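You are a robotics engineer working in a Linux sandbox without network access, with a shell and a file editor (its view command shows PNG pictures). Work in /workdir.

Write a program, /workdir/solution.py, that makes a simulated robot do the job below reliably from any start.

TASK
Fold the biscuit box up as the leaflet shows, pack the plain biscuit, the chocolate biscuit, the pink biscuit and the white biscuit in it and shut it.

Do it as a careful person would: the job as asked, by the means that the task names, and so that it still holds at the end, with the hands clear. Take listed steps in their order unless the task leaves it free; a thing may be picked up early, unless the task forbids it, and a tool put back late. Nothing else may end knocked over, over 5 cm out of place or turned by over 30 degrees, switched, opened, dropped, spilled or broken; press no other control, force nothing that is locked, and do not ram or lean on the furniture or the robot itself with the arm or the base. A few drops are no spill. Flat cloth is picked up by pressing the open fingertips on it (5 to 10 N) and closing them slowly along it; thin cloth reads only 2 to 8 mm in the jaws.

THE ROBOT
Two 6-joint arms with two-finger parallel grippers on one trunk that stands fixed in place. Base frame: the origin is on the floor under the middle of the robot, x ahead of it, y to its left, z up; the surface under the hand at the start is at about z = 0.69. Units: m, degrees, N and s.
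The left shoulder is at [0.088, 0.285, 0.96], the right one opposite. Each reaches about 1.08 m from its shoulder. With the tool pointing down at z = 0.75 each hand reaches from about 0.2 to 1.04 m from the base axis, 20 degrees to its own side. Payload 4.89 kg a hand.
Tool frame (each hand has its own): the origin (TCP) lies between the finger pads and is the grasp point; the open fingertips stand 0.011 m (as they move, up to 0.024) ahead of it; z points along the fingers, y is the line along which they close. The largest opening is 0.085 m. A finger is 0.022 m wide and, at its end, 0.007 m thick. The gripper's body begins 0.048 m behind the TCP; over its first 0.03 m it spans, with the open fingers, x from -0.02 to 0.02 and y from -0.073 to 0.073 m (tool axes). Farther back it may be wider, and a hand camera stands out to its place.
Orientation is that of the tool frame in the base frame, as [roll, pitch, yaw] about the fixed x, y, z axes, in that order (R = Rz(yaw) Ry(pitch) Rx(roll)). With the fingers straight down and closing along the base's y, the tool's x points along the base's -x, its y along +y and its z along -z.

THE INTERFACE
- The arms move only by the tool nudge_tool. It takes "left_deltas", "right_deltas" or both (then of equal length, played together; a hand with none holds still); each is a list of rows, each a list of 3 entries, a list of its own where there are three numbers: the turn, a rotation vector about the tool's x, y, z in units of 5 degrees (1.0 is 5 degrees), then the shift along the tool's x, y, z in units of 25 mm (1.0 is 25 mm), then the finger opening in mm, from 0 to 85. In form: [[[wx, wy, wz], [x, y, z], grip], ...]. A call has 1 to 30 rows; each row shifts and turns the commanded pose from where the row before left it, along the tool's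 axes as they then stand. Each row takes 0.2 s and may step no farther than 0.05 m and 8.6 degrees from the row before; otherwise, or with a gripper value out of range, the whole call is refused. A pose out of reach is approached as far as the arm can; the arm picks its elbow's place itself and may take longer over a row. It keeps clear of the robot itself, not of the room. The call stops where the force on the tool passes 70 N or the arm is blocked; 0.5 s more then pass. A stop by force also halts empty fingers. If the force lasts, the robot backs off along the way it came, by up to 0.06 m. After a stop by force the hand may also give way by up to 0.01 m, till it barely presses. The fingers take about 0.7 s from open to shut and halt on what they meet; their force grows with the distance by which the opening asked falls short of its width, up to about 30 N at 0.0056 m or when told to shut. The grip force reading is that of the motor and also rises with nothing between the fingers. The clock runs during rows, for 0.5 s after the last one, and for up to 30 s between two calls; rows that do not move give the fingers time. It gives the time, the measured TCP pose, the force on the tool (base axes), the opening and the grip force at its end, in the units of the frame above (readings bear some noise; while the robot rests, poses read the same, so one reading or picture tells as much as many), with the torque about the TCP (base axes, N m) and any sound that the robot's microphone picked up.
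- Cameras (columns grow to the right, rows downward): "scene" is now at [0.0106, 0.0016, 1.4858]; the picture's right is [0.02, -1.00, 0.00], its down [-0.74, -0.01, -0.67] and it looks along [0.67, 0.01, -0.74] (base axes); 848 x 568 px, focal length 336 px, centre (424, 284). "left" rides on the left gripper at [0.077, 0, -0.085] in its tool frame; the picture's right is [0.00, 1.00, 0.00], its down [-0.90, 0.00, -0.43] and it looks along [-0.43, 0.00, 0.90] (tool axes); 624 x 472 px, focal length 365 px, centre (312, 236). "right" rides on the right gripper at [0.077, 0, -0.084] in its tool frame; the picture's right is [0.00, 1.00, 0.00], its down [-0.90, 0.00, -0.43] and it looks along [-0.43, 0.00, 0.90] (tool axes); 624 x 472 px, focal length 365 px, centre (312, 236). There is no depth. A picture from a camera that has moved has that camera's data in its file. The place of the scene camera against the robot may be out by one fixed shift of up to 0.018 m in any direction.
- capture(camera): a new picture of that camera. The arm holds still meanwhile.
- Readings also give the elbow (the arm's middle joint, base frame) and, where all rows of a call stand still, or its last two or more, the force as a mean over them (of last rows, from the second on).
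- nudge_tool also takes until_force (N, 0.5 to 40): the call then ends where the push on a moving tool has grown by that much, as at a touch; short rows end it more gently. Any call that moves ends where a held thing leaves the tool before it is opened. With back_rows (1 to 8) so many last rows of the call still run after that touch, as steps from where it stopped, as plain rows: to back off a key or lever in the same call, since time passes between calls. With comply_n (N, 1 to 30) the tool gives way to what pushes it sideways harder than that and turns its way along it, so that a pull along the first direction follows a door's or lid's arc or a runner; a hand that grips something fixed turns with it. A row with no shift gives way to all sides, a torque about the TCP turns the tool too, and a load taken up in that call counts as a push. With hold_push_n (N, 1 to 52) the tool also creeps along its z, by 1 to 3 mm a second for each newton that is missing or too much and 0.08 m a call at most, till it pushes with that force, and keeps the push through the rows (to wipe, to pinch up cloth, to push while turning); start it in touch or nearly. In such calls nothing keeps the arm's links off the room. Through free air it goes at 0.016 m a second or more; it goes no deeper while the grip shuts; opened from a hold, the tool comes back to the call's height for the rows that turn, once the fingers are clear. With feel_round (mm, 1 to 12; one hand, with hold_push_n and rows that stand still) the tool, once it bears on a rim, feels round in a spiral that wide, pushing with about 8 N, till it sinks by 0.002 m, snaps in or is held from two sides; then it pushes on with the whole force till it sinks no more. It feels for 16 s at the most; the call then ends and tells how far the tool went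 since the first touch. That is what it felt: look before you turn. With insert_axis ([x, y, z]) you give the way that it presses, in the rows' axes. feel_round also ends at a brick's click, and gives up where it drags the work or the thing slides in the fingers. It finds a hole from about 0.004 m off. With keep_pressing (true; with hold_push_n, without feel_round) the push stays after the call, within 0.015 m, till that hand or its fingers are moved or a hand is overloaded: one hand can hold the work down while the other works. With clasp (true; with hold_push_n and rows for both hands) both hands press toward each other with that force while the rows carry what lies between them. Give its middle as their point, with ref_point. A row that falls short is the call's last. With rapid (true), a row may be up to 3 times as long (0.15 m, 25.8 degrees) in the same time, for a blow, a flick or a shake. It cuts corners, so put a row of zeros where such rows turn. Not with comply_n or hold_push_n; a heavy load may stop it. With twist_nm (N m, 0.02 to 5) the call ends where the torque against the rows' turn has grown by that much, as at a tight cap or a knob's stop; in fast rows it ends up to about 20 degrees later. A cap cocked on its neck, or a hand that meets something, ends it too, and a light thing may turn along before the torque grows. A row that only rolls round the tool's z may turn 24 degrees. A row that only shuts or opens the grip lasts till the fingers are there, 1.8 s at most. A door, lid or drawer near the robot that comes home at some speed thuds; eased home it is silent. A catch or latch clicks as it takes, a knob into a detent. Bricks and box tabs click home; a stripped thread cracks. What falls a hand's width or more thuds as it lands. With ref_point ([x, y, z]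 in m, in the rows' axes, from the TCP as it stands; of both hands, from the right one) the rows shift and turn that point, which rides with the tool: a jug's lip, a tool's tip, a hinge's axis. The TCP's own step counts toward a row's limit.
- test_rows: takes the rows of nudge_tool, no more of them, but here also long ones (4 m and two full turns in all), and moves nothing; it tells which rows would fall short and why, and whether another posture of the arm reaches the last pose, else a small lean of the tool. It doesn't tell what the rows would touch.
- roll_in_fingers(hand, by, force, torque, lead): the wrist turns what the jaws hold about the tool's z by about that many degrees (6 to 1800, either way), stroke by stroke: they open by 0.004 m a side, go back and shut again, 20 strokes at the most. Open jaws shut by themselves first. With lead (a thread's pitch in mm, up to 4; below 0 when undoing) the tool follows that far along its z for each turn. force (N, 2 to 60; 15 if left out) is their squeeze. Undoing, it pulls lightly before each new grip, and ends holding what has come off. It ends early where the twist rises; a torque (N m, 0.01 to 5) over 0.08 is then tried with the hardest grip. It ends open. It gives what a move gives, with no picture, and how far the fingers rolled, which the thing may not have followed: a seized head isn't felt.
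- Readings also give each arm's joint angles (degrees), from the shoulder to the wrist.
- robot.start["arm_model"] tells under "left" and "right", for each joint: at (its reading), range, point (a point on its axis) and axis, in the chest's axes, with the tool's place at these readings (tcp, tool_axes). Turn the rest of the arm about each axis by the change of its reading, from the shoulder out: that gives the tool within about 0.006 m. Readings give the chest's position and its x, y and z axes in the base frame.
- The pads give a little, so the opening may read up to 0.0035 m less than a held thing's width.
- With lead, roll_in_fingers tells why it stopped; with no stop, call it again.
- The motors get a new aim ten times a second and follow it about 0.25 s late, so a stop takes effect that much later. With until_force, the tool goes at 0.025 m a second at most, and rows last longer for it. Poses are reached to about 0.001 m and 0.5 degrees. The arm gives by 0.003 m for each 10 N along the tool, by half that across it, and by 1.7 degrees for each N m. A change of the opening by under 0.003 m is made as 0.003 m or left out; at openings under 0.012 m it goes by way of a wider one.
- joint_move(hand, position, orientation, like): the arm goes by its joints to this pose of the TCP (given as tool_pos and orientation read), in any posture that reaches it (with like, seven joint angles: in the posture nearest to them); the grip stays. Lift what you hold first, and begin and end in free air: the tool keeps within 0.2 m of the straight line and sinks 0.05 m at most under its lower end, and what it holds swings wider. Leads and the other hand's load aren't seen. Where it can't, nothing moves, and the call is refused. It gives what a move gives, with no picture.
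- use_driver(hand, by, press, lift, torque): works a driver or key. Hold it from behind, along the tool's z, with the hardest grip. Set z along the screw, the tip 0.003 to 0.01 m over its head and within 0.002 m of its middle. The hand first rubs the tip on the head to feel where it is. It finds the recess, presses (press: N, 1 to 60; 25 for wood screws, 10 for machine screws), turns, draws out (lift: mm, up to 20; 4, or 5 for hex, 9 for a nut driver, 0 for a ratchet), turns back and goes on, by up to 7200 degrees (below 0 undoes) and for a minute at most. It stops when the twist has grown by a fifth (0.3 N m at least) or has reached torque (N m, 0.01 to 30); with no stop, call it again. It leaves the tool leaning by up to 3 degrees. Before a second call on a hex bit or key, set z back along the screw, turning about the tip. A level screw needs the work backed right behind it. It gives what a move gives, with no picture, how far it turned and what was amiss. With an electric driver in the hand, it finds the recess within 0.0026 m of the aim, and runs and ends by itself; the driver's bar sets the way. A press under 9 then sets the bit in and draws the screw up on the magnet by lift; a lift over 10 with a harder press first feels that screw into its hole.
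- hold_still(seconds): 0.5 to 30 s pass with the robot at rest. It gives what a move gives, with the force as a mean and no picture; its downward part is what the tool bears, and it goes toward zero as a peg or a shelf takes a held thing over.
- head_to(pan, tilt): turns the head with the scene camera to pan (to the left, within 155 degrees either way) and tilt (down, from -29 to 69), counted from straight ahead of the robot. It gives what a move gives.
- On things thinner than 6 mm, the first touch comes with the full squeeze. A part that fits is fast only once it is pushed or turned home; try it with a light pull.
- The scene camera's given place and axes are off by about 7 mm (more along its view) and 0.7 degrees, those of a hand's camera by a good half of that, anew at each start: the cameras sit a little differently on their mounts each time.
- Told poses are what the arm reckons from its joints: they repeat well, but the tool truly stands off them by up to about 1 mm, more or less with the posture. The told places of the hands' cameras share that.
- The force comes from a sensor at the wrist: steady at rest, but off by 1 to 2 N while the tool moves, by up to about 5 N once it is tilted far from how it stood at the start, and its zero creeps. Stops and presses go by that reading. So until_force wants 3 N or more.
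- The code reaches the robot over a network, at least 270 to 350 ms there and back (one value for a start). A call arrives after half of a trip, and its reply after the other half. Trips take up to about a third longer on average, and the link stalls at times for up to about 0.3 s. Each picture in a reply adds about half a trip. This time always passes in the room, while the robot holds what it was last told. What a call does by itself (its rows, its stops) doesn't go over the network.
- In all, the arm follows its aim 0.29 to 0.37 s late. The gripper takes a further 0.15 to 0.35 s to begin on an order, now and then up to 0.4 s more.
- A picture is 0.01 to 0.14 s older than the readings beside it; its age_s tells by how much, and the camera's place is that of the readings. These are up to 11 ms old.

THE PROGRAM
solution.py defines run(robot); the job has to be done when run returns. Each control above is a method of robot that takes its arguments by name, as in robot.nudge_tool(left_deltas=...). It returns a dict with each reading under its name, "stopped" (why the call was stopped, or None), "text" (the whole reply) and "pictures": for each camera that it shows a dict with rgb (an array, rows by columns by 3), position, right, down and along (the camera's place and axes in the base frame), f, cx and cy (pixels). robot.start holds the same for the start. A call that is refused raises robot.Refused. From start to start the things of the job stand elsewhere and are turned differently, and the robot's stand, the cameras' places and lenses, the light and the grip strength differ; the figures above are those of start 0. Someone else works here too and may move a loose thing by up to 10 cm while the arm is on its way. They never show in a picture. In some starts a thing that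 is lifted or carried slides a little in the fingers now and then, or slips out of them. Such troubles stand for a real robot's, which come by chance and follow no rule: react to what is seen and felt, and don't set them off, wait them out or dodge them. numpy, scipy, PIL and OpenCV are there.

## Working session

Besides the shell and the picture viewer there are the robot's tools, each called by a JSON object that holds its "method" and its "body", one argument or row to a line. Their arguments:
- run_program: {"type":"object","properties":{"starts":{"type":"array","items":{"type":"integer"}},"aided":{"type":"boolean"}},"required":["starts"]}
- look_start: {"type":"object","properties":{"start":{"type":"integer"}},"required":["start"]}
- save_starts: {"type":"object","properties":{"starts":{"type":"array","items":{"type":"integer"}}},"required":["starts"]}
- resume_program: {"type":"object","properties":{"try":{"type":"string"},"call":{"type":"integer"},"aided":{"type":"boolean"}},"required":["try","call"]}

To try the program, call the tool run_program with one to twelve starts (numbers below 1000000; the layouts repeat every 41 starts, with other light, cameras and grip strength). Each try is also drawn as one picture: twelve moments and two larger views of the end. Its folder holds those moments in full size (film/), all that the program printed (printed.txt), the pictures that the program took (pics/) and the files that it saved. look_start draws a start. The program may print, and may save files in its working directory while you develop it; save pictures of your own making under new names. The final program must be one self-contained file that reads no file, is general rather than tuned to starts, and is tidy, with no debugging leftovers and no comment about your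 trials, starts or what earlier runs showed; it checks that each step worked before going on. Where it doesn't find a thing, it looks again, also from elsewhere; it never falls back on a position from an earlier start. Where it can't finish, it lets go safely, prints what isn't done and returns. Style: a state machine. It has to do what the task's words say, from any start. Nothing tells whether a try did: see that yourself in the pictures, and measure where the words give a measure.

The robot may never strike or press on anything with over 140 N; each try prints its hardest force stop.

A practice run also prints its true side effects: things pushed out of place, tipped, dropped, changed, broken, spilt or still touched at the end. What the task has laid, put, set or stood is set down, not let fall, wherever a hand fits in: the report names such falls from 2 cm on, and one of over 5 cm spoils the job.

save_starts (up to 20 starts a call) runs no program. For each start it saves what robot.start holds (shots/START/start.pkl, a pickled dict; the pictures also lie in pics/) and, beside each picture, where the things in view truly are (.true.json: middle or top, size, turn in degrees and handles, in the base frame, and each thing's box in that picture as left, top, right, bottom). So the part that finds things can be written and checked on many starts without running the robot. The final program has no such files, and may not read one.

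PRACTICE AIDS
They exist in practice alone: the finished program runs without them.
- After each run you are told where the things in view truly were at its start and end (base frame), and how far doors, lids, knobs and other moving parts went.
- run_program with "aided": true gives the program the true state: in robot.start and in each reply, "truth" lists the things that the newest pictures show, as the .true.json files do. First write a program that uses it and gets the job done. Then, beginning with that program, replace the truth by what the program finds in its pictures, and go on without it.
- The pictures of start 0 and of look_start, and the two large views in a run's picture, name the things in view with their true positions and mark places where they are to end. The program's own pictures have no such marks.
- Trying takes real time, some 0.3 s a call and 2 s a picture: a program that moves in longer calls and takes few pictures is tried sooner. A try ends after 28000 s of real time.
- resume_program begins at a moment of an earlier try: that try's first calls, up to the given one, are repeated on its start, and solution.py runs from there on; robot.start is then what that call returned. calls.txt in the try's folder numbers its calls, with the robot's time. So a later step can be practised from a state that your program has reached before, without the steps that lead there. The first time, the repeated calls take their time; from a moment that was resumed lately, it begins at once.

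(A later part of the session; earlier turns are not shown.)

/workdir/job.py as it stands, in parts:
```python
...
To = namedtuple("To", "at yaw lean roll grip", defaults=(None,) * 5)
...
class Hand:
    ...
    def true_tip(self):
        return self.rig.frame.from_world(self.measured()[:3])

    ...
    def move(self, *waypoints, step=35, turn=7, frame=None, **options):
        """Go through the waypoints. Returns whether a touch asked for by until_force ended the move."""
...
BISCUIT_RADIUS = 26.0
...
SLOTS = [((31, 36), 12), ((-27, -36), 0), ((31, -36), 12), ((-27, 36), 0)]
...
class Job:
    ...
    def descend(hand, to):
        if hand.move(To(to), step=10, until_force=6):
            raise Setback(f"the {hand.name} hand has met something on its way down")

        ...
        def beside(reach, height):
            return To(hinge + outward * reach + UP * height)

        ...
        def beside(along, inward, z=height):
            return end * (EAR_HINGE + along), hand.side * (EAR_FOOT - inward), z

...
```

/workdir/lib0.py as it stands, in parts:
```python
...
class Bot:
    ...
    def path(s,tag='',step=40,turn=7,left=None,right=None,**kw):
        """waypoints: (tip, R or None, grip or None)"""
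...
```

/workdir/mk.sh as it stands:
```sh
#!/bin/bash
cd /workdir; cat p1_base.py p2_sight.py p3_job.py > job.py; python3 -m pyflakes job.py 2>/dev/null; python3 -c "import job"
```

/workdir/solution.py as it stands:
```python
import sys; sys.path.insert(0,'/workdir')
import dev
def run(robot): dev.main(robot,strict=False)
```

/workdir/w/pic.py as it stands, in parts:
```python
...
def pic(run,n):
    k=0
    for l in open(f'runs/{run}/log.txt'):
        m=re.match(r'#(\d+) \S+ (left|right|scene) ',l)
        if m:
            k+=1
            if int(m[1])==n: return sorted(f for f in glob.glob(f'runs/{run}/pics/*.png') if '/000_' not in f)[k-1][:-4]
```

```bash
cd /workdir; sed -n 1,360p p3_job.py
```

```text
# ---------------------------------------------------------------------------- the job

# Where the box is wanted for its sides, its front wall and its lid: the wish, how far it may be turned,
# the zones that must be free (u0, u1, v0, v1) and the points that each arm must reach.
SIDE_STATION = (Place(648, -160, 0), 10,
                [(-150, 150, -185, 180), (130, 320, -135, 135), (-195, -130, -95, 95)],
                [(LEFT, (120, 118), 0, 895), (LEFT, (0, 58), 0, 890)])
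FRONT_STATION = (Place(664, -160, 0), 10,
                 [(-90, 130, -120, 120), (130, 320, -135, 135), (-225, -90, -95, 95)],
                 [(LEFT, (25, 86), 0, 885), (RIGHT, (-375, -22), 295, 900)])
LID_STATION = (Place(630, -100, -90), 15,
               [(-115, 130, -100, 100), (130, 280, -175, 175), (270, 360, -90, 90)],
               [(LEFT, (-29, 36), 0, 905), (LEFT, (0, 0), 0, 905), (LEFT, (42, -62), 0, 900),
                (RIGHT, (232, -160), 380, 900), (RIGHT, (232, 160), 0, 890)])
# The biscuits' places in the order of packing, each with the lean that lets the hand reach it.
SLOTS = [((31, 36), 12), ((-27, -36), 0), ((31, -36), 12), ((-27, 36), 0)]
SLOT_YAW = 38
GRIP_HEIGHT, CARRY_HEIGHT = 13.0, 75.0
WALL_TOPS = np.array([(u, v, 0) for u in sweep(-73, 73, 15) for v in sweep(-86, 86, 15) if abs(u) > 72 or abs(v) > 85])
STAND_BY = (330, -30, 150)      # where the right hand waits beyond the lid
ASIDE = -22.0                   # v at which the right hand works on the front wall, clear of the left one
# The shapes that a step which was broken off may have left the front panels and the lid in.
FRONT_SHAPES = [dict(zip(("front wall", "wall top", "inner wall"), angles))
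                for angles in ((0, 0, 0), (25, 5, 5), (52, 57, 14), (90, 90, 90))]
LID_SHAPES = [{"back wall": back, "lid": lid, "flap": 57 if back + lid < 160 else 88}
              for back in (4, 20, 35, 50, 62, 75, 88) for lid in (0, 15, 30, 45, 60, 75, 90)
              if back - 50 < lid < back + 15]
SHUT_TURN = 174.0               # back wall and lid together have turned at least this far when the box is shut
TRIES = 5


def free_yaw(spot, obstacles):
    """The hand's heading, as near its usual one as may be, at which the open fingers clear the round obstacles."""
    def room(yaw):
        fingers = [spot + way * 42 * level(yaw + 90) for way in (1, -1)]
        return min(19, *(np.linalg.norm(finger - at) - radius for finger in fingers for at, radius in obstacles))

    return max((-45, -15, -75, 15, -105, 45), key=room)


def free_slots(spots):
    return [slot for slot in SLOTS if all(np.linalg.norm(spot[:2] - slot[0]) > 2 * BISCUIT_RADIUS - 3 for spot in spots)]


class State(Enum):
    """The steps in their order, each with what it gets done."""
    SURVEY = "finding the blank"
    RIGHT_SIDE = "folding the right side up"
    ALIGN = "bringing the blank within reach of both hands"
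    LEFT_SIDE = "folding the left side up"
    EARS = "folding the ears in"
    FRONT_WALL = "folding the front wall up"
    INNER_WALL = "rolling the inner wall over into its slots"
    TURN = "turning the box"
    BACK_WALL = "folding the back wall up"
    WINGS = "folding the lid's wings in"
    FLAP = "folding the lid's flap in"
    PACK = "packing the biscuits"
    SHUT = "shutting the lid"


class Job:
    def __init__(self, robot):
        self.rig = Rig(robot)
        self.hands = self.rig.hands
        self.left, self.right = self.hands[LEFT], self.hands[RIGHT]
        self.cameras = {name: Camera(name) for name in MOUNT_DOUBT}
        self.angles = dict(FLAT)
        self.springy, self.shapes = set(), []
        self.side_station = self.front_station = self.lid_station = None
        self.floor = {side: 0.0 for side in NAME}
        self.fresh = self.view = None
        self.tray = None

    # ------------------------------------------------------------------------ looking

    def picture(self, camera):
        return Picture(self.rig.capture(camera), self.cameras[camera])

    def fit(self, picture, reach=130):
        """Fit the box where it was last seen, and failing that anywhere near, in each shape that it may have."""
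        def fit_from(place):
            fits = [fit_box([picture], place, {**self.angles, **shape}, sorted(self.springy | set(shape)),
                            calibrate=not picture.camera.mount.any()) for shape in self.shapes or [{}]]
            return max(fits, key=lambda fit: fit.support * fit.share)

        fit = fit_from(self.rig.frame)
        if not trusted(fit):
            fit = fit_from(search_box(picture, self.angles, self.rig.frame, reach, 36))
        if trusted(fit) and self.shapes:
            self.angles.update({name: fit.angles[name] for name in self.shapes[0]})
        return fit

    def locate(self, hand, at, yaw, grip=0):
        """Find the box from above a point of it while nothing holds it; the frame follows it."""
        for height in (0, 30, -20):
            hand.over(vec(*at) + UP * height, yaw, grip=grip)
            picture = self.picture(hand.name)
            fit = self.fit(picture)
            if trusted(fit):
                distance, turn = fit.place.apart(self.rig.frame)
                self.rig.frame = fit.place
                if distance < 30 and turn < 10:
                    return picture
            else:
                self.park(*self.hands.values())
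                fit = self.fit(self.picture("scene"), reach=260)
                if fit.share > 0.5:
                    self.rig.frame = fit.place
        raise Setback("the box is not in sight")

    def stays_put(self, hand):
        """Measure the place of the box from where the hand is; returns whether it was where expected."""
        fit = self.fit(self.picture(hand.name))
        if not trusted(fit):
            raise Setback(f"the box does not show in the {hand.name} camera")
        distance, turn = fit.place.apart(self.rig.frame)
        if distance < 4 and turn < 2:
            return True
        self.rig.frame = fit.place
        return False

    def locate_held(self, hand, at, yaw):
        """Measure the place of the box again, now that the other hand holds it."""
        hand.over(at, yaw)
        fit = self.fit(self.picture(hand.name))
        if not trusted(fit):
            raise Setback("the box does not show where it is held")
        distance, turn = fit.place.apart(self.rig.frame)
        self.rig.frame = fit.place
        if distance > 15 or turn > 8:
            raise Setback("the box had moved before it was held")

    def overview(self, hand):
        """Find the box with both hands free, unless that has just been done."""
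        if self.fresh != (hand.side, self.rig.calls):
            self.park(self.hands[-hand.side])
            if self.rig.frame.heading > -45:
                self.view = self.locate(hand, (-40, 0, 170), 0)
            else:
                self.view = self.locate(hand, (170, -20, 170) if hand is self.right else (0, 0, 150), 90)
            self.fresh = hand.side, self.rig.calls

    def confirm_folds(self, *names):
        """Look at the box, and take back the folds that the picture belies."""
        self.overview(self.right)
        for name in names:
            if left_unfolded(self.view, self.rig.frame, self.angles, name):
                self.angles[name] = 0.0
                raise Setback(f"the {name} has not stayed folded")

    def lid_turn(self):
        """How far the back wall and the lid together have turned, as the head camera shows them."""
        self.park(*self.hands.values())
        fit = self.fit(self.picture("scene"))
        if not trusted(fit):
            raise Setback("the head camera does not show how the lid stands")
        self.rig.frame = fit.place
        return fit.angles["back wall"] + fit.angles["lid"]

    def calibrate(self, hand):
        """Learn how the hand's camera sits on its mount, from three views of the blank."""
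        pictures = [self.locate(hand, (-40, 0, 170), 0)]
        for side in NAME:
            hand.over((-45, (side + hand.side) * 20, 130), -side * 90)
            pictures.append(self.picture(hand.name))
        fit = fit_box(pictures, self.rig.frame, self.angles, sorted(self.springy), calibrate=True)
        if not trusted(fit) or fit.share < 0.65:
            raise Setback(f"the views of the {hand.name} camera do not agree")
        self.cameras[hand.name].mount, self.rig.frame = fit.mount, fit.place

    # ------------------------------------------------------------------------ handling

    def park(self, *hands):
        for hand in hands:
            spot = vec(460, hand.side * 430, 230)
            if np.linalg.norm(hand.aim[:3] - spot) > 10:
                hand.over(spot, 0, frame=WORLD)

    def withdraw(self):
        """Let go of whatever is held or pressed, and take both hands out of the way."""
        for hand in (self.right, self.left):
            try:
                hand.aim = hand.measured()
                if hand.aim[2] < 140:
                    with suppress(OutOfReach):
                        hand.let_go(max(hand.aim[6], hand.width + 8) if hand.width > 2 else None, 140 - hand.aim[2])
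                self.park(hand)
            except Setback as setback:
                print(f"While withdrawing: {setback}")

    @staticmethod
    def descend(hand, to):
        if hand.move(To(to), step=10, until_force=6):
            raise Setback(f"the {hand.name} hand has met something on its way down")

    def hold_down(self, hand, spot, yaw, lean, force):
        """Pin the card to the counter with the fingertips."""
        hand.over((*spot, 70), yaw, lean)
        self.descend(hand, (*spot, 10))
        hand.press(force)
        if hand.true_tip[2] > 2 * CARD + FINGER_HALF_WIDTH * cos_sin(lean)[1] + 4:
            raise Setback(f"the {hand.name} hand has not come down on flat card")

    def hold_base(self, hand):
        if self.angles["right side"]:
            self.bring_to(self.side_station, self.right)
        else:
            self.overview(self.right)
        self.park(self.hands[-hand.side])
        self.hold_down(hand, (0, hand.side * 15), -hand.side * 70, 24, 42)

    def pinch(self, hand, at, yaw, thickness, leaning=(0, 0, 0)):
        """Take an upright wall between the fingers."""
        hand.over(vec(*at[:2], 70) + leaning, yaw, grip=38)
        self.descend(hand, vec(*at) + leaning)
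        hand.move(To(at, grip=16), To(grip=0), *[To()] * 4)
        if not thickness - 3.5 < hand.width < thickness + 3:
            raise Setback(f"the {hand.name} hand has not got hold of the wall")

    def hold_side(self, hand, along, yaw):
        self.pinch(hand, (along, hand.side * HALF_WIDTH, 16), yaw, 2 * CARD, leaning=(0, hand.side * 3, 0))

    def hold_front_wall(self):
        self.pinch(self.left, (ROLLED_WALL, 0, 22), 90, 10)

    def bring_to(self, goal, looker):
        """Find the box and, unless it stands at the goal, slide it there by one of its walls."""
        hand = self.left if goal is self.lid_station else self.right
        for _ in range(4):
            self.overview(looker)
            start = self.rig.frame
            distance, turn = start.apart(goal)
            if distance < 14 and turn < 4:
                return
            self.park(self.hands[-hand.side])
            if hand is self.left:
                self.hold_front_wall()
            else:
                self.hold_side(hand, 0, 0)
            grasp, yaw = hand.tip + 0.7 * UP, hand.aim[3] - start.heading
            places = [Place(*place) for place in np.linspace(start, goal, int(turn / 4) + 2)]
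            hand.move(*[To(place.to_world(grasp), place.heading + yaw) for place in places],
                      step=15, turn=4, frame=WORLD)
            self.rig.frame = goal
            hand.shift(-0.7 * UP)
            hand.let_go(35)
        raise Setback("the box does not follow the hand")

    @staticmethod
    def bear_on_edge(hand, outward, force, unloaded):
        """Push the fingertips against the card's cut edge with about this force; False if they ride over it."""
        for _ in range(3):
            missing = force - (hand.force - unloaded) @ outward
            if missing < 2:
                break
            hand.shift(-outward * min(5, missing / STIFFNESS), step=2)
        return (hand.force - unloaded) @ outward > force / 2

    def lift_edge(self, hand, edge, outward, length, force):
        """Raise a flat panel a little way, by friction on its edge. Returns whether it came along."""
        clear, floor = edge + outward * (FINGER_HALF_WIDTH + 8), self.floor[hand.side]
        hand.move(To(clear + UP * hand.tip[2]), *[To(clear + UP * (floor + z)) for z in (4, 1, 0)])
        unloaded = hand.force
        hand.move(To(edge + outward * (FINGER_HALF_WIDTH - 3) + UP * floor), step=3)
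        for angles in ((0, 2, 4, 6, 9), (9, 12, 15, 18), (18, 22, 25, 28)):
            if not self.bear_on_edge(hand, outward, force, unloaded):
                return False
            arc = np.array([length * (c * outward + s * UP) for c, s in map(cos_sin, angles)])
            hand.move(*map(To, hand.tip + arc[1:] - arc[0]))
            if (hand.force - unloaded) @ outward < 4:
                return False
        return True

    def crease(self, hand, hinge, out, length, yaw, peak, seconds):
        """Lift a flat panel by its edge and fold it over as far as `peak`, so that it takes a set."""
        hinge, outward = vec(*hinge, 0), level(out)

        def beside(reach, height):
            return To(hinge + outward * reach + UP * height)

        def at_edge(angle):
            c, s = cos_sin(angle)
            bite = 4 * np.clip((60 - angle) / 30, 0, 1)
            return beside(length * c + CARD * s + FINGER_HALF_WIDTH - bite, max(1, CARD + length * s - 10))

        def on_face(angle):
            c, s = cos_sin(angle)
            return beside((length - 8) * c + CARD * s + FINGER_HALF_WIDTH, CARD + (length - 8) * s - CARD * c)

        clear = length + FINGER_HALF_WIDTH + 8
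        hand.over(beside(clear, 30).at, yaw)
        self.descend(hand, beside(clear, 5).at)
        if hand.move(beside(clear, -4), step=2, until_force=3):
            self.floor[hand.side] = hand.tip[2]
        for force in (19, 22, 24):
            if self.lift_edge(hand, hinge + outward * length, outward, length, force):
                break
        hand.move(beside(clear, hand.tip[2]), *[beside(clear, self.floor[hand.side] + z) for z in (4.5, 1.5, 0.5)])
        unloaded = hand.force
        hand.move(beside(clear - 11.7, self.floor[hand.side] + 0.3), step=3)
        self.bear_on_edge(hand, outward, 10, unloaded)
        hand.move(*map(at_edge, sweep(15, 85, 5)), *map(on_face, sweep(90, peak, 5)), step=9)
        hand.dwell(seconds)
        pushing = hand.force
        hand.move(*map(on_face, sweep(peak, 50, 10)), beside(40, 40), beside(40, 70), step=9)
        if np.linalg.norm(pushing - hand.force) < 1.2:
            raise Setback("the panel has slipped off the fingertips")

    def crease_ear(self, hand, end):
        """Sweep an ear in with one finger, and pinch it against its side so that it takes a set."""
        opening, height = 40, 30

        def beside(along, inward, z=height):
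            return end * (EAR_HINGE + along), hand.side * (EAR_FOOT - inward), z

        def contact(angle):
            c, s = cos_sin(angle)
            return 36 * c + CARD * s + FINGER_HALF_WIDTH, 36 * s - CARD * c

        hand.over(beside(40, -50, 75), 0, 10 if end > 0 and hand is self.left else 0, grip=opening, height=75)
        self.descend(hand, beside(40, -50))
        hand.move(*[To(beside(along, inward - 7 - opening / 2)) for along, inward in map(contact, sweep(0, 90, 10))],
                  step=8)
        (along, inward), astride = contact(147), opening / 2 - 4
        hand.move(To(beside(5, astride)), To(beside(along, astride)),
                  To(beside(along, inward / 2 - 1), grip=inward + 2), step=8)
        hand.dwell(10)
        hand.move(To(beside(along, astride), grip=opening), To(beside(25, astride)), To(beside(25, astride, 75)), step=8)

    def set_angles(self, angles, springy):
        self.angles.update(angles)
        self.springy = self.springy | set(angles) if springy else self.springy - set(angles)

    # ------------------------------------------------------------------------ the states

    def survey(self):
        self.park(self.right, self.left)
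        picture = self.picture("scene")
        place = search_box(picture, FLAT, Place(680, -130, 0), 260, 180)
        fit = fit_box([picture], place, FLAT, calibrate=True, spans=(6, 4, 3, 3))
        if fit.share < 0.6:
            raise Setback("the head camera does not show the blank")
        self.rig.frame = fit.place
        self.calibrate(self.right)
        if fit.place.apart(self.rig.frame)[0] > 35:
            raise Setback("the blank has moved")
        fit = fit_box([picture], self.rig.frame, FLAT, calibrate=True, place_doubt=(0.5, 0.5, 0.2), spans=(10, 6, 4, 3))
        self.cameras["scene"].mount = fit.mount
        worktop = Worktop(picture, self.rig.frame)
        self.side_station, self.front_station, self.lid_station = (
            worktop.best_place(*station) for station in (SIDE_STATION, FRONT_STATION, LID_STATION))
        self.tray = self.rig.frame.to_world((0, 0, 0)) + (0, 280, 0)

    def fold_side(self, side):
        name, worker, holder = f"{NAME[side]} side", self.hands[side], self.hands[-side]
        if not self.angles[name]:
            self.hold_base(holder)
```

```bash
cd /workdir; sed -n 360,700p p3_job.py
```

```text
            self.hold_base(holder)
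            self.locate_held(worker, (0, side * 140, 110), -side * 90)
            self.crease(worker, (0, side * HALF_WIDTH), side * 90, WALL, -side * 90, 141, 10)
            self.set_angles({name: 82}, springy=True)
            holder.let_go()
        self.confirm_folds(name)

    def right_side(self):
        self.fold_side(RIGHT)

    def align(self):
        self.bring_to(self.side_station, self.right)
        self.park(self.right)
        self.calibrate(self.left)

    def left_side(self):
        self.fold_side(LEFT)

    def ears(self):
        for side in (LEFT, RIGHT):
            worker, holder = self.hands[side], self.hands[-side]
            ends = {end: name for end, name in ((-1, f"{NAME[side]} front ear"), (1, f"{NAME[side]} back ear"))
                    if not self.angles[name]}
            if ends:
                self.hold_base(holder)
                self.locate_held(worker, (0, side * 140, 130), -side * 90)
                for end, name in ends.items():
                    self.crease_ear(worker, end)
                    self.set_angles({name: 88}, springy=True)
                holder.let_go()
        self.confirm_folds(*(name for name in PANELS if name.endswith("ear")))

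    def hold_left_side(self):
        self.bring_to(self.front_station, self.right)
        self.park(self.right)
        self.hold_side(self.left, 25, -180)
        self.angles["left side"] = 90
        self.locate_held(self.right, (-110, -90, 140), 90)

    @staticmethod
    def under_edge(end, reach, angle):
        """The finger as a ramp under the far edge of what hangs on the front (-1) or back (1) of the base."""
        across, last_roll = (ASIDE, 0) if end < 0 else (0, 14)
        (c, s), roll = cos_sin(angle), np.interp(angle, (20, 60), (35, last_roll))
        edge = vec(HALF_LENGTH + reach * c + CARD * s, across, CARD + reach * s - CARD * c)
        tip = edge - 14 * upright(90 - roll) + 8 * upright(-roll)
        return To(tip * (end, 1, 1), 90, 0, end * roll)

    def slip_under(self, end, reach, angle, pivot, tilt):
        """Tip the box with the left hand, slide a finger under its raised end, and set the box down again."""
        ramp, grasp = self.under_edge(end, reach, angle), self.left.tip
        self.right.over(ramp.at + (end * 30, 0, 0), *ramp[1:4])
        lean, roll, _ = end * tilt * level(self.rig.frame.heading - self.left.aim[3])
        self.left.move(To(pivot + turned((0, 1, 0), -end * tilt) @ (grasp - pivot), None, lean, roll), turn=3)
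        self.right.move(ramp, step=10)
        self.left.move(To(grasp, None, 0, 0), turn=3)

    def front_wall(self):
        hand, reach = self.right, 106.7

        def on_inner_wall(angle):
            c, s = cos_sin(angle)
            hinge = vec(-HALF_LENGTH + 6.7 * min(1, angle / 90 - 1), ASIDE, 52.5)
            return To(hinge + 38 * vec(-c, 0, s) - vec(s, 0, c) * (CARD + FINGER_THICKNESS * abs(s)))

        self.hold_left_side()
        self.shapes = FRONT_SHAPES
        self.slip_under(-1, reach, 20, vec(HALF_LENGTH, 0, 0), 12)
        self.left.press(20)
        hand.move(*[self.under_edge(-1, reach, angle) for angle in sweep(20, 90, 5)], step=12)
        hand.move(*map(on_inner_wall, sweep(95, 225, 5)), step=12)
        hand.dwell(5)
        pushing = hand.force
        hand.move(*map(on_inner_wall, sweep(225, 135, 15)), To((-120, ASIDE, 110)), step=15)
        if np.linalg.norm(pushing - hand.force) < 2:
            raise Setback("the front panel has slipped off the finger")

    def inner_wall(self):
        hand = self.right

        def pinching(outer_tip, roll, opening):
            return To(outer_tip + upright(roll) * opening / 2, 90, 0, -roll, opening)

        def raising(angle):
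            return pinching(vec(-74.5, ASIDE, CARD) + turned((0, 1, 0), angle - 90) @ (-CARD, 0, 38), 55, 80)

        def tucking(angle, reach, roll):
            """The outer finger keeps the front wall upright while the inner one's tip bears on the inner wall."""
            c, s = cos_sin(angle)
            inner_tip = vec(-69.8 - reach * c - CARD * s, ASIDE, 52.5 + reach * s - CARD * c)
            opening = (inner_tip[0] - np.interp(angle, (220, 245), (-76, -77.5))) / upright(roll)[0]
            return pinching(inner_tip - upright(roll) * opening, roll, opening)

        if not self.left.pressing:
            self.hold_left_side()
            self.left.press(20)
        first = raising(45)
        hand.move(first._replace(at=first.at + (-50, 0, 45)), To(first.at + (-30, 0, 15)))
        hand.move(*map(raising, sweep(45, 90, 5)), step=8)
        for tuck in [(128, 40, 55), (150, 29, 50), (180, 27, 40), (200, 31, 27), (220, 38, 14), (240, 46, 0), (250, 46, 0)]:
            hand.move(tucking(*tuck), step=4, turn=4)
        hand.move(To((-68, ASIDE, 13), grip=14), To((-73, ASIDE, 15), grip=0), *[To()] * 8, step=2)
        if not 7 < hand.width < 15:
            raise Setback("the inner wall has not come down against the front wall")
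        hand.let_go(30, 55)
        hand.move(To((-72, ASIDE / 2, 66), grip=0), To(), To(), To((-72, ASIDE / 2, 58)))
        hand.press(24)
        seat = hand.true_tip[2]
        hand.let_go(distance=40)
        if not self.rig.clicks or not 51 < seat < 56.5:
            raise Setback("the tabs have not gone into their slots")
        self.set_angles({name: 90 for name in PANELS if name.endswith(("side", "ear"))}, springy=False)
        self.set_angles(FRONT_SHAPES[-1], springy=False)
        self.shapes = []
        self.left.let_go(35)

    def turn(self):
        self.bring_to(self.lid_station, self.left)

    def back_wall(self):
        hand, reach = self.right, FLAP_END - HALF_LENGTH

        def on_lid(angle):
            c, s = cos_sin(angle)
            return To((HALF_LENGTH + 150 * c - 9 * s, 0, CARD + 150 * s + 6), roll=0)

        self.bring_to(self.lid_station, self.left)
        self.hold_front_wall()
        self.locate_held(hand, (200, -30, 150), 90)
        self.slip_under(1, reach, 18, vec(-78, 0, 0), 13)
        hand.move(*[self.under_edge(1, reach, angle) for angle in sweep(18, 98, 4)], step=20)
        if left_unfolded(self.picture(hand.name), self.rig.frame, {**self.angles, "back wall": 90}, "back wall"):
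            raise Setback("the lid has slipped off the finger")
        hand.move(*[self.under_edge(1, reach, angle) for angle in sweep(98, 20, 4)], step=25)
        hand.move(To((350, 0, 70)), To((350, 0, 220), roll=0), To((150, 0, 220)))
        hand.move(*map(on_lid, sweep(60, 0, 10)), step=15)
        hand.press(15)
        self.rig.call("hold_still", seconds=10)
        self.left.let_go(35)
        hand.let_go()
        self.set_angles({"back wall": 4, "lid": 0}, springy=True)

    def hold_lid(self, spot, yaw):
        self.bring_to(self.lid_station, self.right)
        self.right.over(STAND_BY, 90)
        self.hold_down(self.left, spot, yaw, 42, 42)
        self.locate_held(self.right, (255, -30, 150), 90)

    def wings(self):
        for side, along, hold, yaw in ((LEFT, 210, (185, -40), 50), (RIGHT, 216, (172, 25), 15)):
            name = f"{NAME[side]} wing"
            if not self.angles[name]:
                self.hold_lid(hold, yaw)
                self.crease(self.right, (along, side * WING_HINGE), side * 90, WING, 90, 158, 10)
                self.set_angles({name: 92}, springy=True)
                self.right.over(STAND_BY, 90)
                self.left.let_go()
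        self.confirm_folds("left wing", "right wing")

    def flap(self):
        if not self.angles["flap"]:
            self.hold_lid((165, 0), 15)
            self.crease(self.right, (LID_END, 0), 0, FLAP_END - LID_END, 180, 105, 1)
            self.set_angles({"flap": 57}, springy=True)
            self.right.over(STAND_BY, 90)
            self.left.let_go()
        self.confirm_folds("flap")

    def take_stock(self):
        """Look into the box; returns where the biscuits in it lie (box frame)."""
        picture = self.locate(self.left, (0, 0, 130), 90, grip=85)
        found = {kind: find_biscuit(picture, kind, self.rig.frame.to_world((0, 0, 0)), 75) for kind in BISCUITS}
        spots = {kind: self.rig.frame.from_world(spot) for kind, spot in found.items() if spot is not None}
        return {kind: spot for kind, spot in spots.items() if (np.abs(spot[:2]) < (58, 68)).all()}

    def seek_biscuit(self, kind):
        """Find a biscuit from above the tray, or else with the head camera."""
        self.left.over(self.tray + (-20, 20, 170), -45, grip=85, frame=WORLD)
        spot = find_biscuit(self.picture("left"), kind, self.tray, 170)
        for around, reach in ((self.tray, 250), (self.rig.frame.to_world((0, 0, 0)), 400)):
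            if spot is None:
                self.park(*self.hands.values())
                spot = find_biscuit(self.picture("scene"), kind, around, reach)
        if spot is None:
            raise Setback(f"the {kind} biscuit is not in sight")
        return spot

    def holds_biscuit(self):
        return self.left.width > 42 and self.rig.readings["left_finger_force"] > 2.5

    def pick(self, kind, spot, lean):
        """Take the biscuit that was seen at this spot, gently. Returns where it lay and the hand's heading."""
        hand, yaw = self.left, -45
        for _ in range(4):
            hand.over(spot + 75 * UP, yaw, lean, grip=72, frame=WORLD)
            picture = self.picture(hand.name)
            seen = find_biscuit(picture, kind, spot, 130)
            if seen is None:
                raise Setback(f"the {kind} biscuit is no longer where it was")
            others = [find_biscuit(picture, other, seen, 110) for other in BISCUITS if other != kind]
            obstacles = [(other, BISCUIT_RADIUS) for other in others if other is not None]
            obstacles += [(top, 12) for top in self.rig.frame.to_world(WALL_TOPS)]
            aimed, spot, yaw = (spot, yaw), seen, free_yaw(seen, obstacles)
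            if np.linalg.norm(aimed[0] - spot) < 15 and aimed[1] == yaw:
                break
        hand.travel(To(spot + 58 * UP, yaw), frame=WORLD)
        self.descend(hand, self.rig.frame.from_world(spot + GRIP_HEIGHT * UP))
        for opening in (55, 52, 49, 46):
            hand.set_grip(opening)
            if self.holds_biscuit():
                return spot, yaw
        raise Setback(f"the {kind} biscuit is not between the fingers")

    def set_down(self, kind, spot, yaw, lean):
        """Carry the biscuit just over the walls to a spot (box frame), and let go of it once it stands."""
        hand = self.left
        for _ in range(3):
            hand.over((*spot[:2], CARRY_HEIGHT), yaw, lean, grip=None, height=CARRY_HEIGHT)
            if self.stays_put(self.right):
                break
        if not self.holds_biscuit():
            raise Setback(f"the {kind} biscuit has slipped out of the fingers")
        self.lower_biscuit((*spot[:2], GRIP_HEIGHT - 3))

    def lower_biscuit(self, to):
        self.left.move(To(to), step=5, until_force=3)
        if self.left.true_tip[2] > GRIP_HEIGHT + 14:
            raise Setback("the biscuit has met something above its place")
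        self.left.set_grip(59)
        self.left.let_go(distance=75)

    def pack(self):
        for _ in range(2 * len(BISCUITS)):
            stock = self.take_stock()
            missing = [kind for kind in BISCUITS if kind not in stock]
            if not missing:
                return
            if len(free_slots(stock.values())) < len(missing):
                kind = max(stock, key=lambda name: min(np.linalg.norm(stock[name][:2] - slot) for slot, _ in SLOTS))
                spot = self.rig.frame.to_world(stock.pop(kind))
            else:
                kind, spot = missing[0], self.seek_biscuit(missing[0])
            slot, lean = (free_slots(stock.values()) or SLOTS)[0]
            self.right.over((290, 0, 170), 180)
            source, yaw = self.pick(kind, spot, lean)
            try:
                self.set_down(kind, slot, SLOT_YAW, lean)
            except Setback:
                if self.holds_biscuit():
                    self.left.over(source + CARRY_HEIGHT * UP, yaw, lean, grip=None, height=CARRY_HEIGHT, frame=WORLD)
                    self.lower_biscuit(self.rig.frame.from_world(source + (GRIP_HEIGHT - 3) * UP))
                raise
        raise Setback("the biscuits do not all show in the box")

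    def shut(self):
        hand, horn, across = self.right, self.left, 20

        def pushing(corner, lean):
            return To(corner + FINGER_HALF_WIDTH * upright(-lean) + (0, -across, 0), 180, lean)

        def under_flap(angle):
            return pushing(vec(HALF_LENGTH, 0, CARD) + (210 + angle / 20) * upright(angle + 5), 30)

        def behind_lid(angle):
            end = vec(HALF_LENGTH, 0, CARD) + (LID_END - HALF_LENGTH) * upright(angle) + CARD * upright(angle - 90)
            return pushing(end - 16 * upright(max(angle, 65)), 25)

        def closing(angle):
            lean, normal = np.interp(angle, (110, 150), (25, 35)), upright(angle - 90)
            reach = np.interp(angle, (90, 130), (125 if self.angles["lid"] < 20 else 95, 108))
            face = vec(HALF_LENGTH, -across, 52.6) + reach * upright(angle)
            return To(face + normal * (CARD + FINGER_HALF_WIDTH * abs(normal @ upright(-lean))), 180, lean)

        def close_to(*angles):
            for angle in angles:
                hand.move(closing(angle), step=5)
                if np.linalg.norm(hand.force) > 16:
                    raise Setback("the lid jams")

        turn = self.lid_turn() if self.shapes else 0
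        if turn > SHUT_TURN:
            return
        if turn < 15:
            self.bring_to(self.lid_station, horn)
        horn.over((-73, across, 80), 0, 40)
        self.descend(horn, (-73, across, 61))
        horn.press(15, rounds=1)
        if not 50 < horn.true_tip[2] < 59:
            raise Setback("the left hand has not come down on the front wall")
        if turn < 15:
            self.locate_held(hand, (290, 0, 170), 180)
        self.shapes = LID_SHAPES
        start = under_flap(-1)
        hand.over(start.at + (35, 0, 0), 180, 30)
        hand.move(*map(under_flap, sweep(-1, 60, 4)), *map(under_flap, sweep(60, 12, 6)), step=15)
        hand.move(*map(behind_lid, sweep(15, 90, 5)), step=15)
        hand.move(*map(closing, sweep(95, 120, 5)), step=15)
        close_to(128, 136, 144, 150, 155)
        foot = horn.tip
        horn.move(*[To(foot + UP * (0.08 * (40 - lean) - 5), lean=lean) for lean in (20, 0)], turn=3)
        horn.press(15, rounds=1)
        close_to(160, 165)
        horn.move(To(horn.tip + (-10, 0, 17)), step=3)
        horn.shift((-60, 0, 50))
        close_to(170, 175, 179)
        hand.let_go(distance=60)
        if self.lid_turn() < SHUT_TURN:
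            raise Setback("the lid has not stayed shut")

    # ------------------------------------------------------------------------ the machine

    def run(self, state=State.SURVEY):
        order = list(State)
        setbacks = dict.fromkeys(order, 0)
        while state:
            try:
                self.step(state)
                state = next(iter(order[order.index(state) + 1:]), None)
            except Setback as setback:
                print(f"Setback while {state.value}: {setback}")
                self.withdraw()
                setbacks[state] += 1
                if setbacks[state] >= TRIES:
                    print("Not done: " + "; ".join(step.value for step in order[order.index(state):]))
                    return
        self.park(self.right, self.left)
        print("The biscuits are packed and the box is shut.")

    def step(self, state):
        getattr(self, state.name.lower())()


def run(robot):
    Job(robot).run()
```

```bash
cd /workdir; cat w/pic.py; cat tools.py | head -60; grep -n -B8 -A3 "SETBACK" runs/055_start149/log.txt; grep -n -B8 -A3 "SETBACK" runs/055_start154/log.txt; python3 - <<'E'
import sys; sys.path.insert(0,'w')
from pic import pic
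print(pic('055_start149',151))
E
```

```text
"""picture file of dev call N (dev numbering) of a run"""
import re,glob
def pic(run,n):
    k=0
    for l in open(f'runs/{run}/log.txt'):
        m=re.match(r'#(\d+) \S+ (left|right|scene) ',l)
        if m:
            k+=1
            if int(m[1])==n: return sorted(f for f in glob.glob(f'runs/{run}/pics/*.png') if '/000_' not in f)[k-1][:-4]
import numpy as np, json, cv2, glob, os
from PIL import Image, ImageDraw
def load(path):
    d=json.load(open(path+'.json'))
    for k in('position','right','down','along'): d[k]=np.array(d[k])
    d['rgb']=np.array(Image.open(path+'.png').convert('RGB')); return d
def proj(c,P):
    d=np.asarray(P)-c['position']; z=d@c['along']
    return np.stack([c['cx']+c['f']*(d@c['right'])/z,c['cy']+c['f']*(d@c['down'])/z],-1)
def ortho(c,o,yaw,ur,vr,z,res):
    u=np.arange(ur[1],ur[0],-res); v=np.arange(vr[1],vr[0],-res)
    U,V=np.meshgrid(u,v,indexing='ij'); a=np.radians(yaw)
    P=np.stack([o[0]+U*np.cos(a)-V*np.sin(a),o[1]+U*np.sin(a)+V*np.cos(a),np.full_like(U,z)],-1)
    q=(proj(c,P)-0.5).astype(np.float32)
    return cv2.remap(c['rgb'],q[...,0],q[...,1],cv2.INTER_CUBIC)
def mont(ims,out,sc=1.0,cols=3,labels=None):
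    ims=[Image.fromarray(i) if isinstance(i,np.ndarray) else i for i in ims]
    w,h=int(max(i.width for i in ims)*sc),int(max(i.height for i in ims)*sc)
    cols=min(cols,len(ims))
    M=Image.new('RGB',(cols*w,((len(ims)+cols-1)//cols)*h))
    for i,im in enumerate(ims):
        im=im.resize((int(im.width*sc),int(im.height*sc)),Image.LANCZOS)
        if labels: ImageDraw.Draw(im).text((3,3),labels[i],fill=(255,0,0))
        M.paste(im,((i%cols)*w,(i//cols)*h))
    M.save(out)
def lastrun(): return sorted(glob.glob('/workdir/runs/*'),key=os.path.getmtime)[-1]
166-#145 ears:1060 L(-2.4,18.3,7.6) F(1.6,1.5,1.7) w0.0 box(617,-267,1,0,0) 
167-#146 ears:1060 L(-12.9,45.8,68.8) F(0.5,0.7,-1.8) w0.0  
168-#147 park:851 L(-164.4,697.9,230.4) F(0.1,0.0,-0.9) w0.0  
169-#148 park:851 L(-166.3,698.5,229.4) F(0.7,0.7,-0.6) w0.0  
170-#149 locate:770 R(-41.2,0.3,173.4) F(0.1,0.2,-0.1) w0.0  
171-#150 locate:770 R(-39.9,-0.1,169.9) F(-0.3,-0.1,-0.6) w0.0  
172-#151 locate:771 right  
173-   fit right err (2.2,0.1,-0.5) 111 0.62 0.4 left back ear=88 left front ear=88 left side=84 right back ear=88 right front ear=88 right side=83 
174:!! SETBACK the right front ear has not stayed folded
175-#152 park:851 R(-156.6,-164.1,229.9) F(-0.0,0.7,-0.8) w0.0  
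176-== EARS after call 152 t=433 RS=82 RB=88 RF=9 LS=83 LF=87 LB=90
177-#153 locate:770 R(-39.7,0.8,169.2) F(-0.3,0.4,-0.6) w0.0  
341-#305 locate:771 right  
342-   fit right err (-0.1,-1.8,0.4) 287 0.95 0.4 back wall=4 left wing=93 lid=0 right wing=89 
343-== FLAP after call 305 t=800 RS=90 RB=88 RF=90 LS=90 LF=89 LB=89 BW=2 IW=91 WT=88 FW=90 LID=-0 FL=3 LW=92 RW=93
344-#306 hold_lid:1175 R(329.3,-30.1,151.4) F(0.0,0.3,-0.6) w0.0  
345-#307 hold_lid:1175 R(329.9,-30.8,149.7) F(-0.2,-0.4,0.3) w0.0  
346-#308 hold_down:872 L(164.4,-2.7,67.4) F(-0.6,-0.6,-1.3) w0.0  
347-#309 hold_down:872 L(165.7,-0.2,70.1) F(-0.8,-0.7,-1.5) w0.0  
348-#310 hold_down:873 L(165.7,0.4,11.4) F(-0.8,-0.7,0.2) w0.0 box(679,-134,6,-90,3) stopped in row 6 (left hand): the force on the tool changed by as much as was asked; the c
349:!! SETBACK the left hand has met something on its way down
350-#311 park:851 R(293.3,-221.2,229.6) F(0.0,0.1,0.0) w0.0  
351-#312 withdraw:860 L(81.9,-22.6,107.7) F(-1.1,-1.3,-1.7) w0.0 box(679,-133,1,-90,0) 
352-#313 park:851 L(-565.9,-212.2,231.5) F(-0.3,-0.1,0.3) w0.0  
runs/055_start149/pics/188_right
```

```bash
cd /workdir; sed -n 135,200p runs/055_start149/log.txt | cut -c1-200
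```

```text
#116 ears:1060 R(-1.9,-13.6,7.6) F(0.0,1.3,0.1) w0.0 box(619,-269,1,0,0) 
#117 ears:1060 R(-12.1,-40.0,71.5) F(-0.6,1.9,-1.0) w0.0  
#118 park:851 L(-161.4,701.5,230.3) F(-0.2,0.7,-1.1) w0.0  
#119 locate:770 R(-39.7,0.5,170.3) F(-0.4,-0.1,-1.0) w0.0  
#120 locate:771 right  
   fit right err (2.0,-0.4,-0.4) 119 0.76 0.4 left back ear=89 left front ear=88 left side=84 right side=83 
#121 park:851 R(-159.6,-161.0,230.1) F(-0.0,0.7,-0.3) w0.0  
#122 hold_down:872 L(2.0,14.5,72.4) F(1.1,0.5,-0.3) w0.0  
#123 hold_down:872 L(0.3,15.1,70.2) F(1.3,0.8,-1.2) w0.0  
#124 hold_down:873 L(0.3,15.4,10.5) F(0.8,0.7,-0.4) w0.0  
#125 hold_down:874 L(0.9,15.2,6.7) F(-10.5,9.5,41.5) w0.0  
#126 hold_down:874 L(1.0,15.3,6.9) F(0.8,-2.9,42.7) w0.0  
#127 locate_held:798 R(0.5,-140.5,130.6) F(-0.6,0.3,-0.1) w0.0  
#128 locate_held:799 right  
   fit right err (1.4,0.7,-0.4) 167 0.94 0.3 left back ear=88 left front ear=88 left side=82 right side=81 
#129 crease_ear:994 R(-112.5,-139.8,73.4) F(-0.0,0.2,0.0) w40.5 g0.0  
#130 crease_ear:995 R(-112.5,-139.7,30.2) F(-0.6,-0.0,0.3) w40.5 g0.0  
#131 crease_ear:996 R(-84.8,-80.7,30.0) F(-0.5,0.7,-0.2) w40.5 g0.0 RF=9 
#132 crease_ear:999 R(-53.2,-80.5,31.5) F(0.2,0.1,-0.4) w22.4 RS=85 
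#133 crease_ear:1001 R(-53.3,-80.5,30.0) F(0.1,0.1,-0.4) w22.4  
#134 crease_ear:1001 R(-53.3,-80.5,30.0) F(-0.0,0.3,-0.5) w22.4  
#135 crease_ear:1002 R(-97.2,-73.3,73.5) F(0.2,0.3,-1.1) w40.5 g0.0 RS=82 
#136 crease_ear:994 R(114.2,-140.8,75.5) F(-0.9,0.3,-0.3) w40.5 g0.1  
#137 crease_ear:994 R(113.3,-139.1,75.2) F(-0.9,-0.1,-0.3) w40.5 g0.1  
#138 crease_ear:995 R(112.9,-139.0,30.2) F(-0.3,0.1,0.2) w40.5 g0.1  
#139 crease_ear:996 R(86.0,-80.0,29.8) F(0.8,0.0,-0.3) w40.8 g0.1 RB=86 RS=90 
#140 crease_ear:999 R(54.2,-79.6,31.4) F(-0.1,1.0,0.1) w22.8 RB=147 RS=86 
#141 crease_ear:1001 R(54.2,-79.6,29.8) F(-0.4,1.0,-0.4) w22.8  
#142 crease_ear:1001 R(54.2,-79.6,29.8) F(-0.3,0.9,-0.3) w22.8  
#143 crease_ear:1002 R(98.0,-73.6,73.5) F(-0.4,0.4,-0.3) w39.6 RB=88 RS=82 
#144 ears:1060 L(-0.7,16.8,7.2) F(5.3,-2.2,11.2) w0.0  
#145 ears:1060 L(-2.4,18.3,7.6) F(1.6,1.5,1.7) w0.0 box(617,-267,1,0,0) 
#146 ears:1060 L(-12.9,45.8,68.8) F(0.5,0.7,-1.8) w0.0  
#147 park:851 L(-164.4,697.9,230.4) F(0.1,0.0,-0.9) w0.0  
#148 park:851 L(-166.3,698.5,229.4) F(0.7,0.7,-0.6) w0.0  
#149 locate:770 R(-41.2,0.3,173.4) F(0.1,0.2,-0.1) w0.0  
#150 locate:770 R(-39.9,-0.1,169.9) F(-0.3,-0.1,-0.6) w0.0  
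#151 locate:771 right  
   fit right err (2.2,0.1,-0.5) 111 0.62 0.4 left back ear=88 left front ear=88 left side=84 right back ear=88 right front ear=88 right side=83 
!! SETBACK the right front ear has not stayed folded
#152 park:851 R(-156.6,-164.1,229.9) F(-0.0,0.7,-0.8) w0.0  
== EARS after call 152 t=433 RS=82 RB=88 RF=9 LS=83 LF=87 LB=90
#153 locate:770 R(-39.7,0.8,169.2) F(-0.3,0.4,-0.6) w0.0  
#154 locate:771 right  
   fit right err (2.1,0.3,-0.5) 103 0.67 0.4 left back ear=89 left front ear=88 left side=84 right back ear=88 right front ear=1 right side=83 
#155 park:851 R(-156.7,-165.0,229.5) F(0.2,0.5,-0.6) w0.0  
#156 hold_down:872 L(1.2,16.0,68.7) F(1.1,1.2,-1.5) w0.0  
#157 hold_down:872 L(0.5,15.8,69.9) F(1.5,0.9,-2.0) w0.0  
#158 hold_down:873 L(0.5,15.7,9.8) F(1.7,0.9,-1.3) w0.0  
#159 hold_down:874 L(0.7,15.8,6.8) F(-11.1,9.6,42.0) w0.0  
#160 hold_down:874 L(0.7,15.9,7.0) F(0.8,-0.1,42.3) w0.0  
#161 locate_held:798 R(-0.8,-138.8,131.5) F(-0.2,0.4,-0.5) w0.0  
#162 locate_held:798 R(0.4,-140.9,129.8) F(-0.5,0.2,-0.4) w0.0  
#163 locate_held:799 right  
   fit right err (1.3,0.2,-0.4) 149 0.91 0.4 left back ear=88 left front ear=88 left side=82 right back ear=88 right front ear=0 right side=82 
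#164 crease_ear:994 R(-112.8,-140.2,72.6) F(0.2,0.2,-0.3) w40.8 g0.2  
#165 crease_ear:995 R(-112.4,-140.1,29.3) F(-0.1,0.5,-0.1) w40.8 g0.1  
#166 crease_ear:996 R(-85.4,-81.2,28.8) F(-1.9,-0.3,-0.7) w40.5 g0.1 RF=93 RS=90 
#167 crease_ear:999 R(-53.5,-80.7,30.6) F(-0.6,1.1,0.0) w22.8 RF=150 RS=86 
#168 crease_ear:1001 R(-53.5,-80.7,29.1) F(-0.7,0.9,0.0) w22.8  
#169 crease_ear:1001 R(-53.5,-80.7,29.0) F(-0.6,1.0,0.0) w22.8  
#170 crease_ear:1002 R(-96.8,-74.0,72.1) F(-0.2,0.6,-1.2) w39.6 RF=90 RS=82 
#171 ears:1060 L(-0.3,17.6,7.1) F(3.9,-1.2,10.5) w0.0  
#172 ears:1060 L(-1.7,18.5,7.5) F(1.9,1.2,1.1) w0.0 box(614,-265,1,0,0) 
#173 ears:1060 L(-12.9,45.6,69.2) F(1.0,0.5,-1.8) w0.0  
#174 park:851 L(-162.0,696.1,228.6) F(-0.2,0.2,-0.9) w0.0  
```

View /workdir/runs/055_start149/pics/188_right.png

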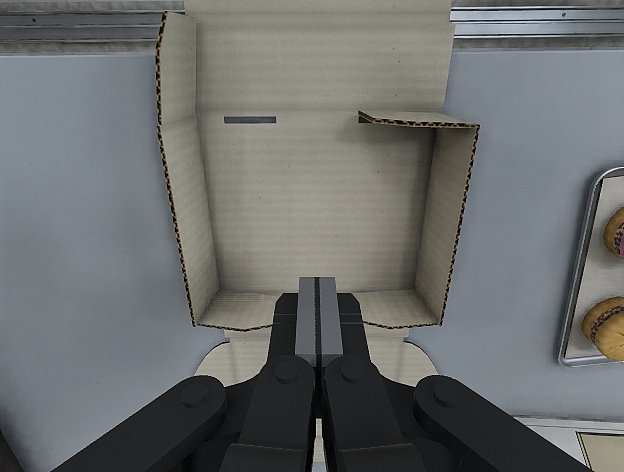

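```bash
cd /workdir; python3 - <<'E'
s=open('p3_job.py').read()
s=s.replace('''    def descend(hand, to):
        if hand.move(To(to), step=10, until_force=6):
            raise''','''    def descend(hand, to, slack=0):
        """Come down to a point; only within `slack` of it may the fingers touch anything."""
        if hand.move(To(to), step=10, until_force=6) and (not slack or hand.true_tip[2] > to[2] + slack):
            raise''')
s=s.replace("self.descend(hand, (*spot, 10))","self.descend(hand, (*spot, 10), slack=12)")
open('p3_job.py','w').write(s)
E
./mk.sh; awk 'length>120 {print FILENAME": "FNR": "length}' p1_base.py p2_sight.py p3_job.py
python3 - <<'E'
import re
s=open('/workdir/job.py').read()
for n in set(re.findall(r'\b[A-Z][A-Z_]{2,}\b',s)):
    if len(re.findall(r'\b'+n+r'\b',s))<2: print('once',n)
for n in set(re.findall(r'def (\w+)',s)):
    if len(re.findall(r'\b'+n+r'\b',s))<2: print('def once',n)
E
```

```text
p3_job.py: 44: 121
p3_job.py: 332: 121
p3_job.py: 460: 124
once ALIGN
once TURN
once LEFT_SIDE
once RIGHT_SIDE
once FLAP
once SHUT
once BACK_WALL
once INNER_WALL
once PACK
once INTER_LINEAR
once CC_STAT_AREA
once TCP
once EARS
once FRONT_WALL
once WINGS
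def once back_wall
def once align
def once survey
def once right_side
def once front_wall
def once left_side
def once inner_wall
```

```bash
cd /workdir; python3 - <<'E'
s=open('p3_job.py').read()
s=s.replace('''    return [slot for slot in SLOTS if all(np.linalg.norm(spot[:2] - slot[0]) > 2 * BISCUIT_RADIUS - 3 for spot in spots)]''',
'''    return [slot for slot in SLOTS
            if all(np.linalg.norm(spot[:2] - slot[0]) > 2 * BISCUIT_RADIUS - 3 for spot in spots)]''')
s=s.replace('''        hand.move(To(beside(along, astride), grip=opening), To(beside(25, astride)), To(beside(25, astride, 75)), step=8)''',
'''        hand.move(To(beside(along, astride), grip=opening), To(beside(25, astride)), To(beside(25, astride, 75)),
                  step=8)''')
s=s.replace('''        for tuck in [(128, 40, 55), (150, 29, 50), (180, 27, 40), (200, 31, 27), (220, 38, 14), (240, 46, 0), (250, 46, 0)]:''',
'''        for tuck in [(128, 40, 55), (150, 29, 50), (180, 27, 40), (200, 31, 27), (220, 38, 14), (240, 46, 0),
                     (250, 46, 0)]:''')
s=s.replace('''    def step(self, state):
        getattr(self, state.name.lower())()''','''    def step(self, state):
        """Each state's work is done by the method of its name."""
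        getattr(self, state.name.lower())()''')
open('p3_job.py','w').write(s)
E
./mk.sh; cp job.py solution.py; cp job.py w/job_056.py; awk 'length>120' job.py
```

```text
(no output)
```

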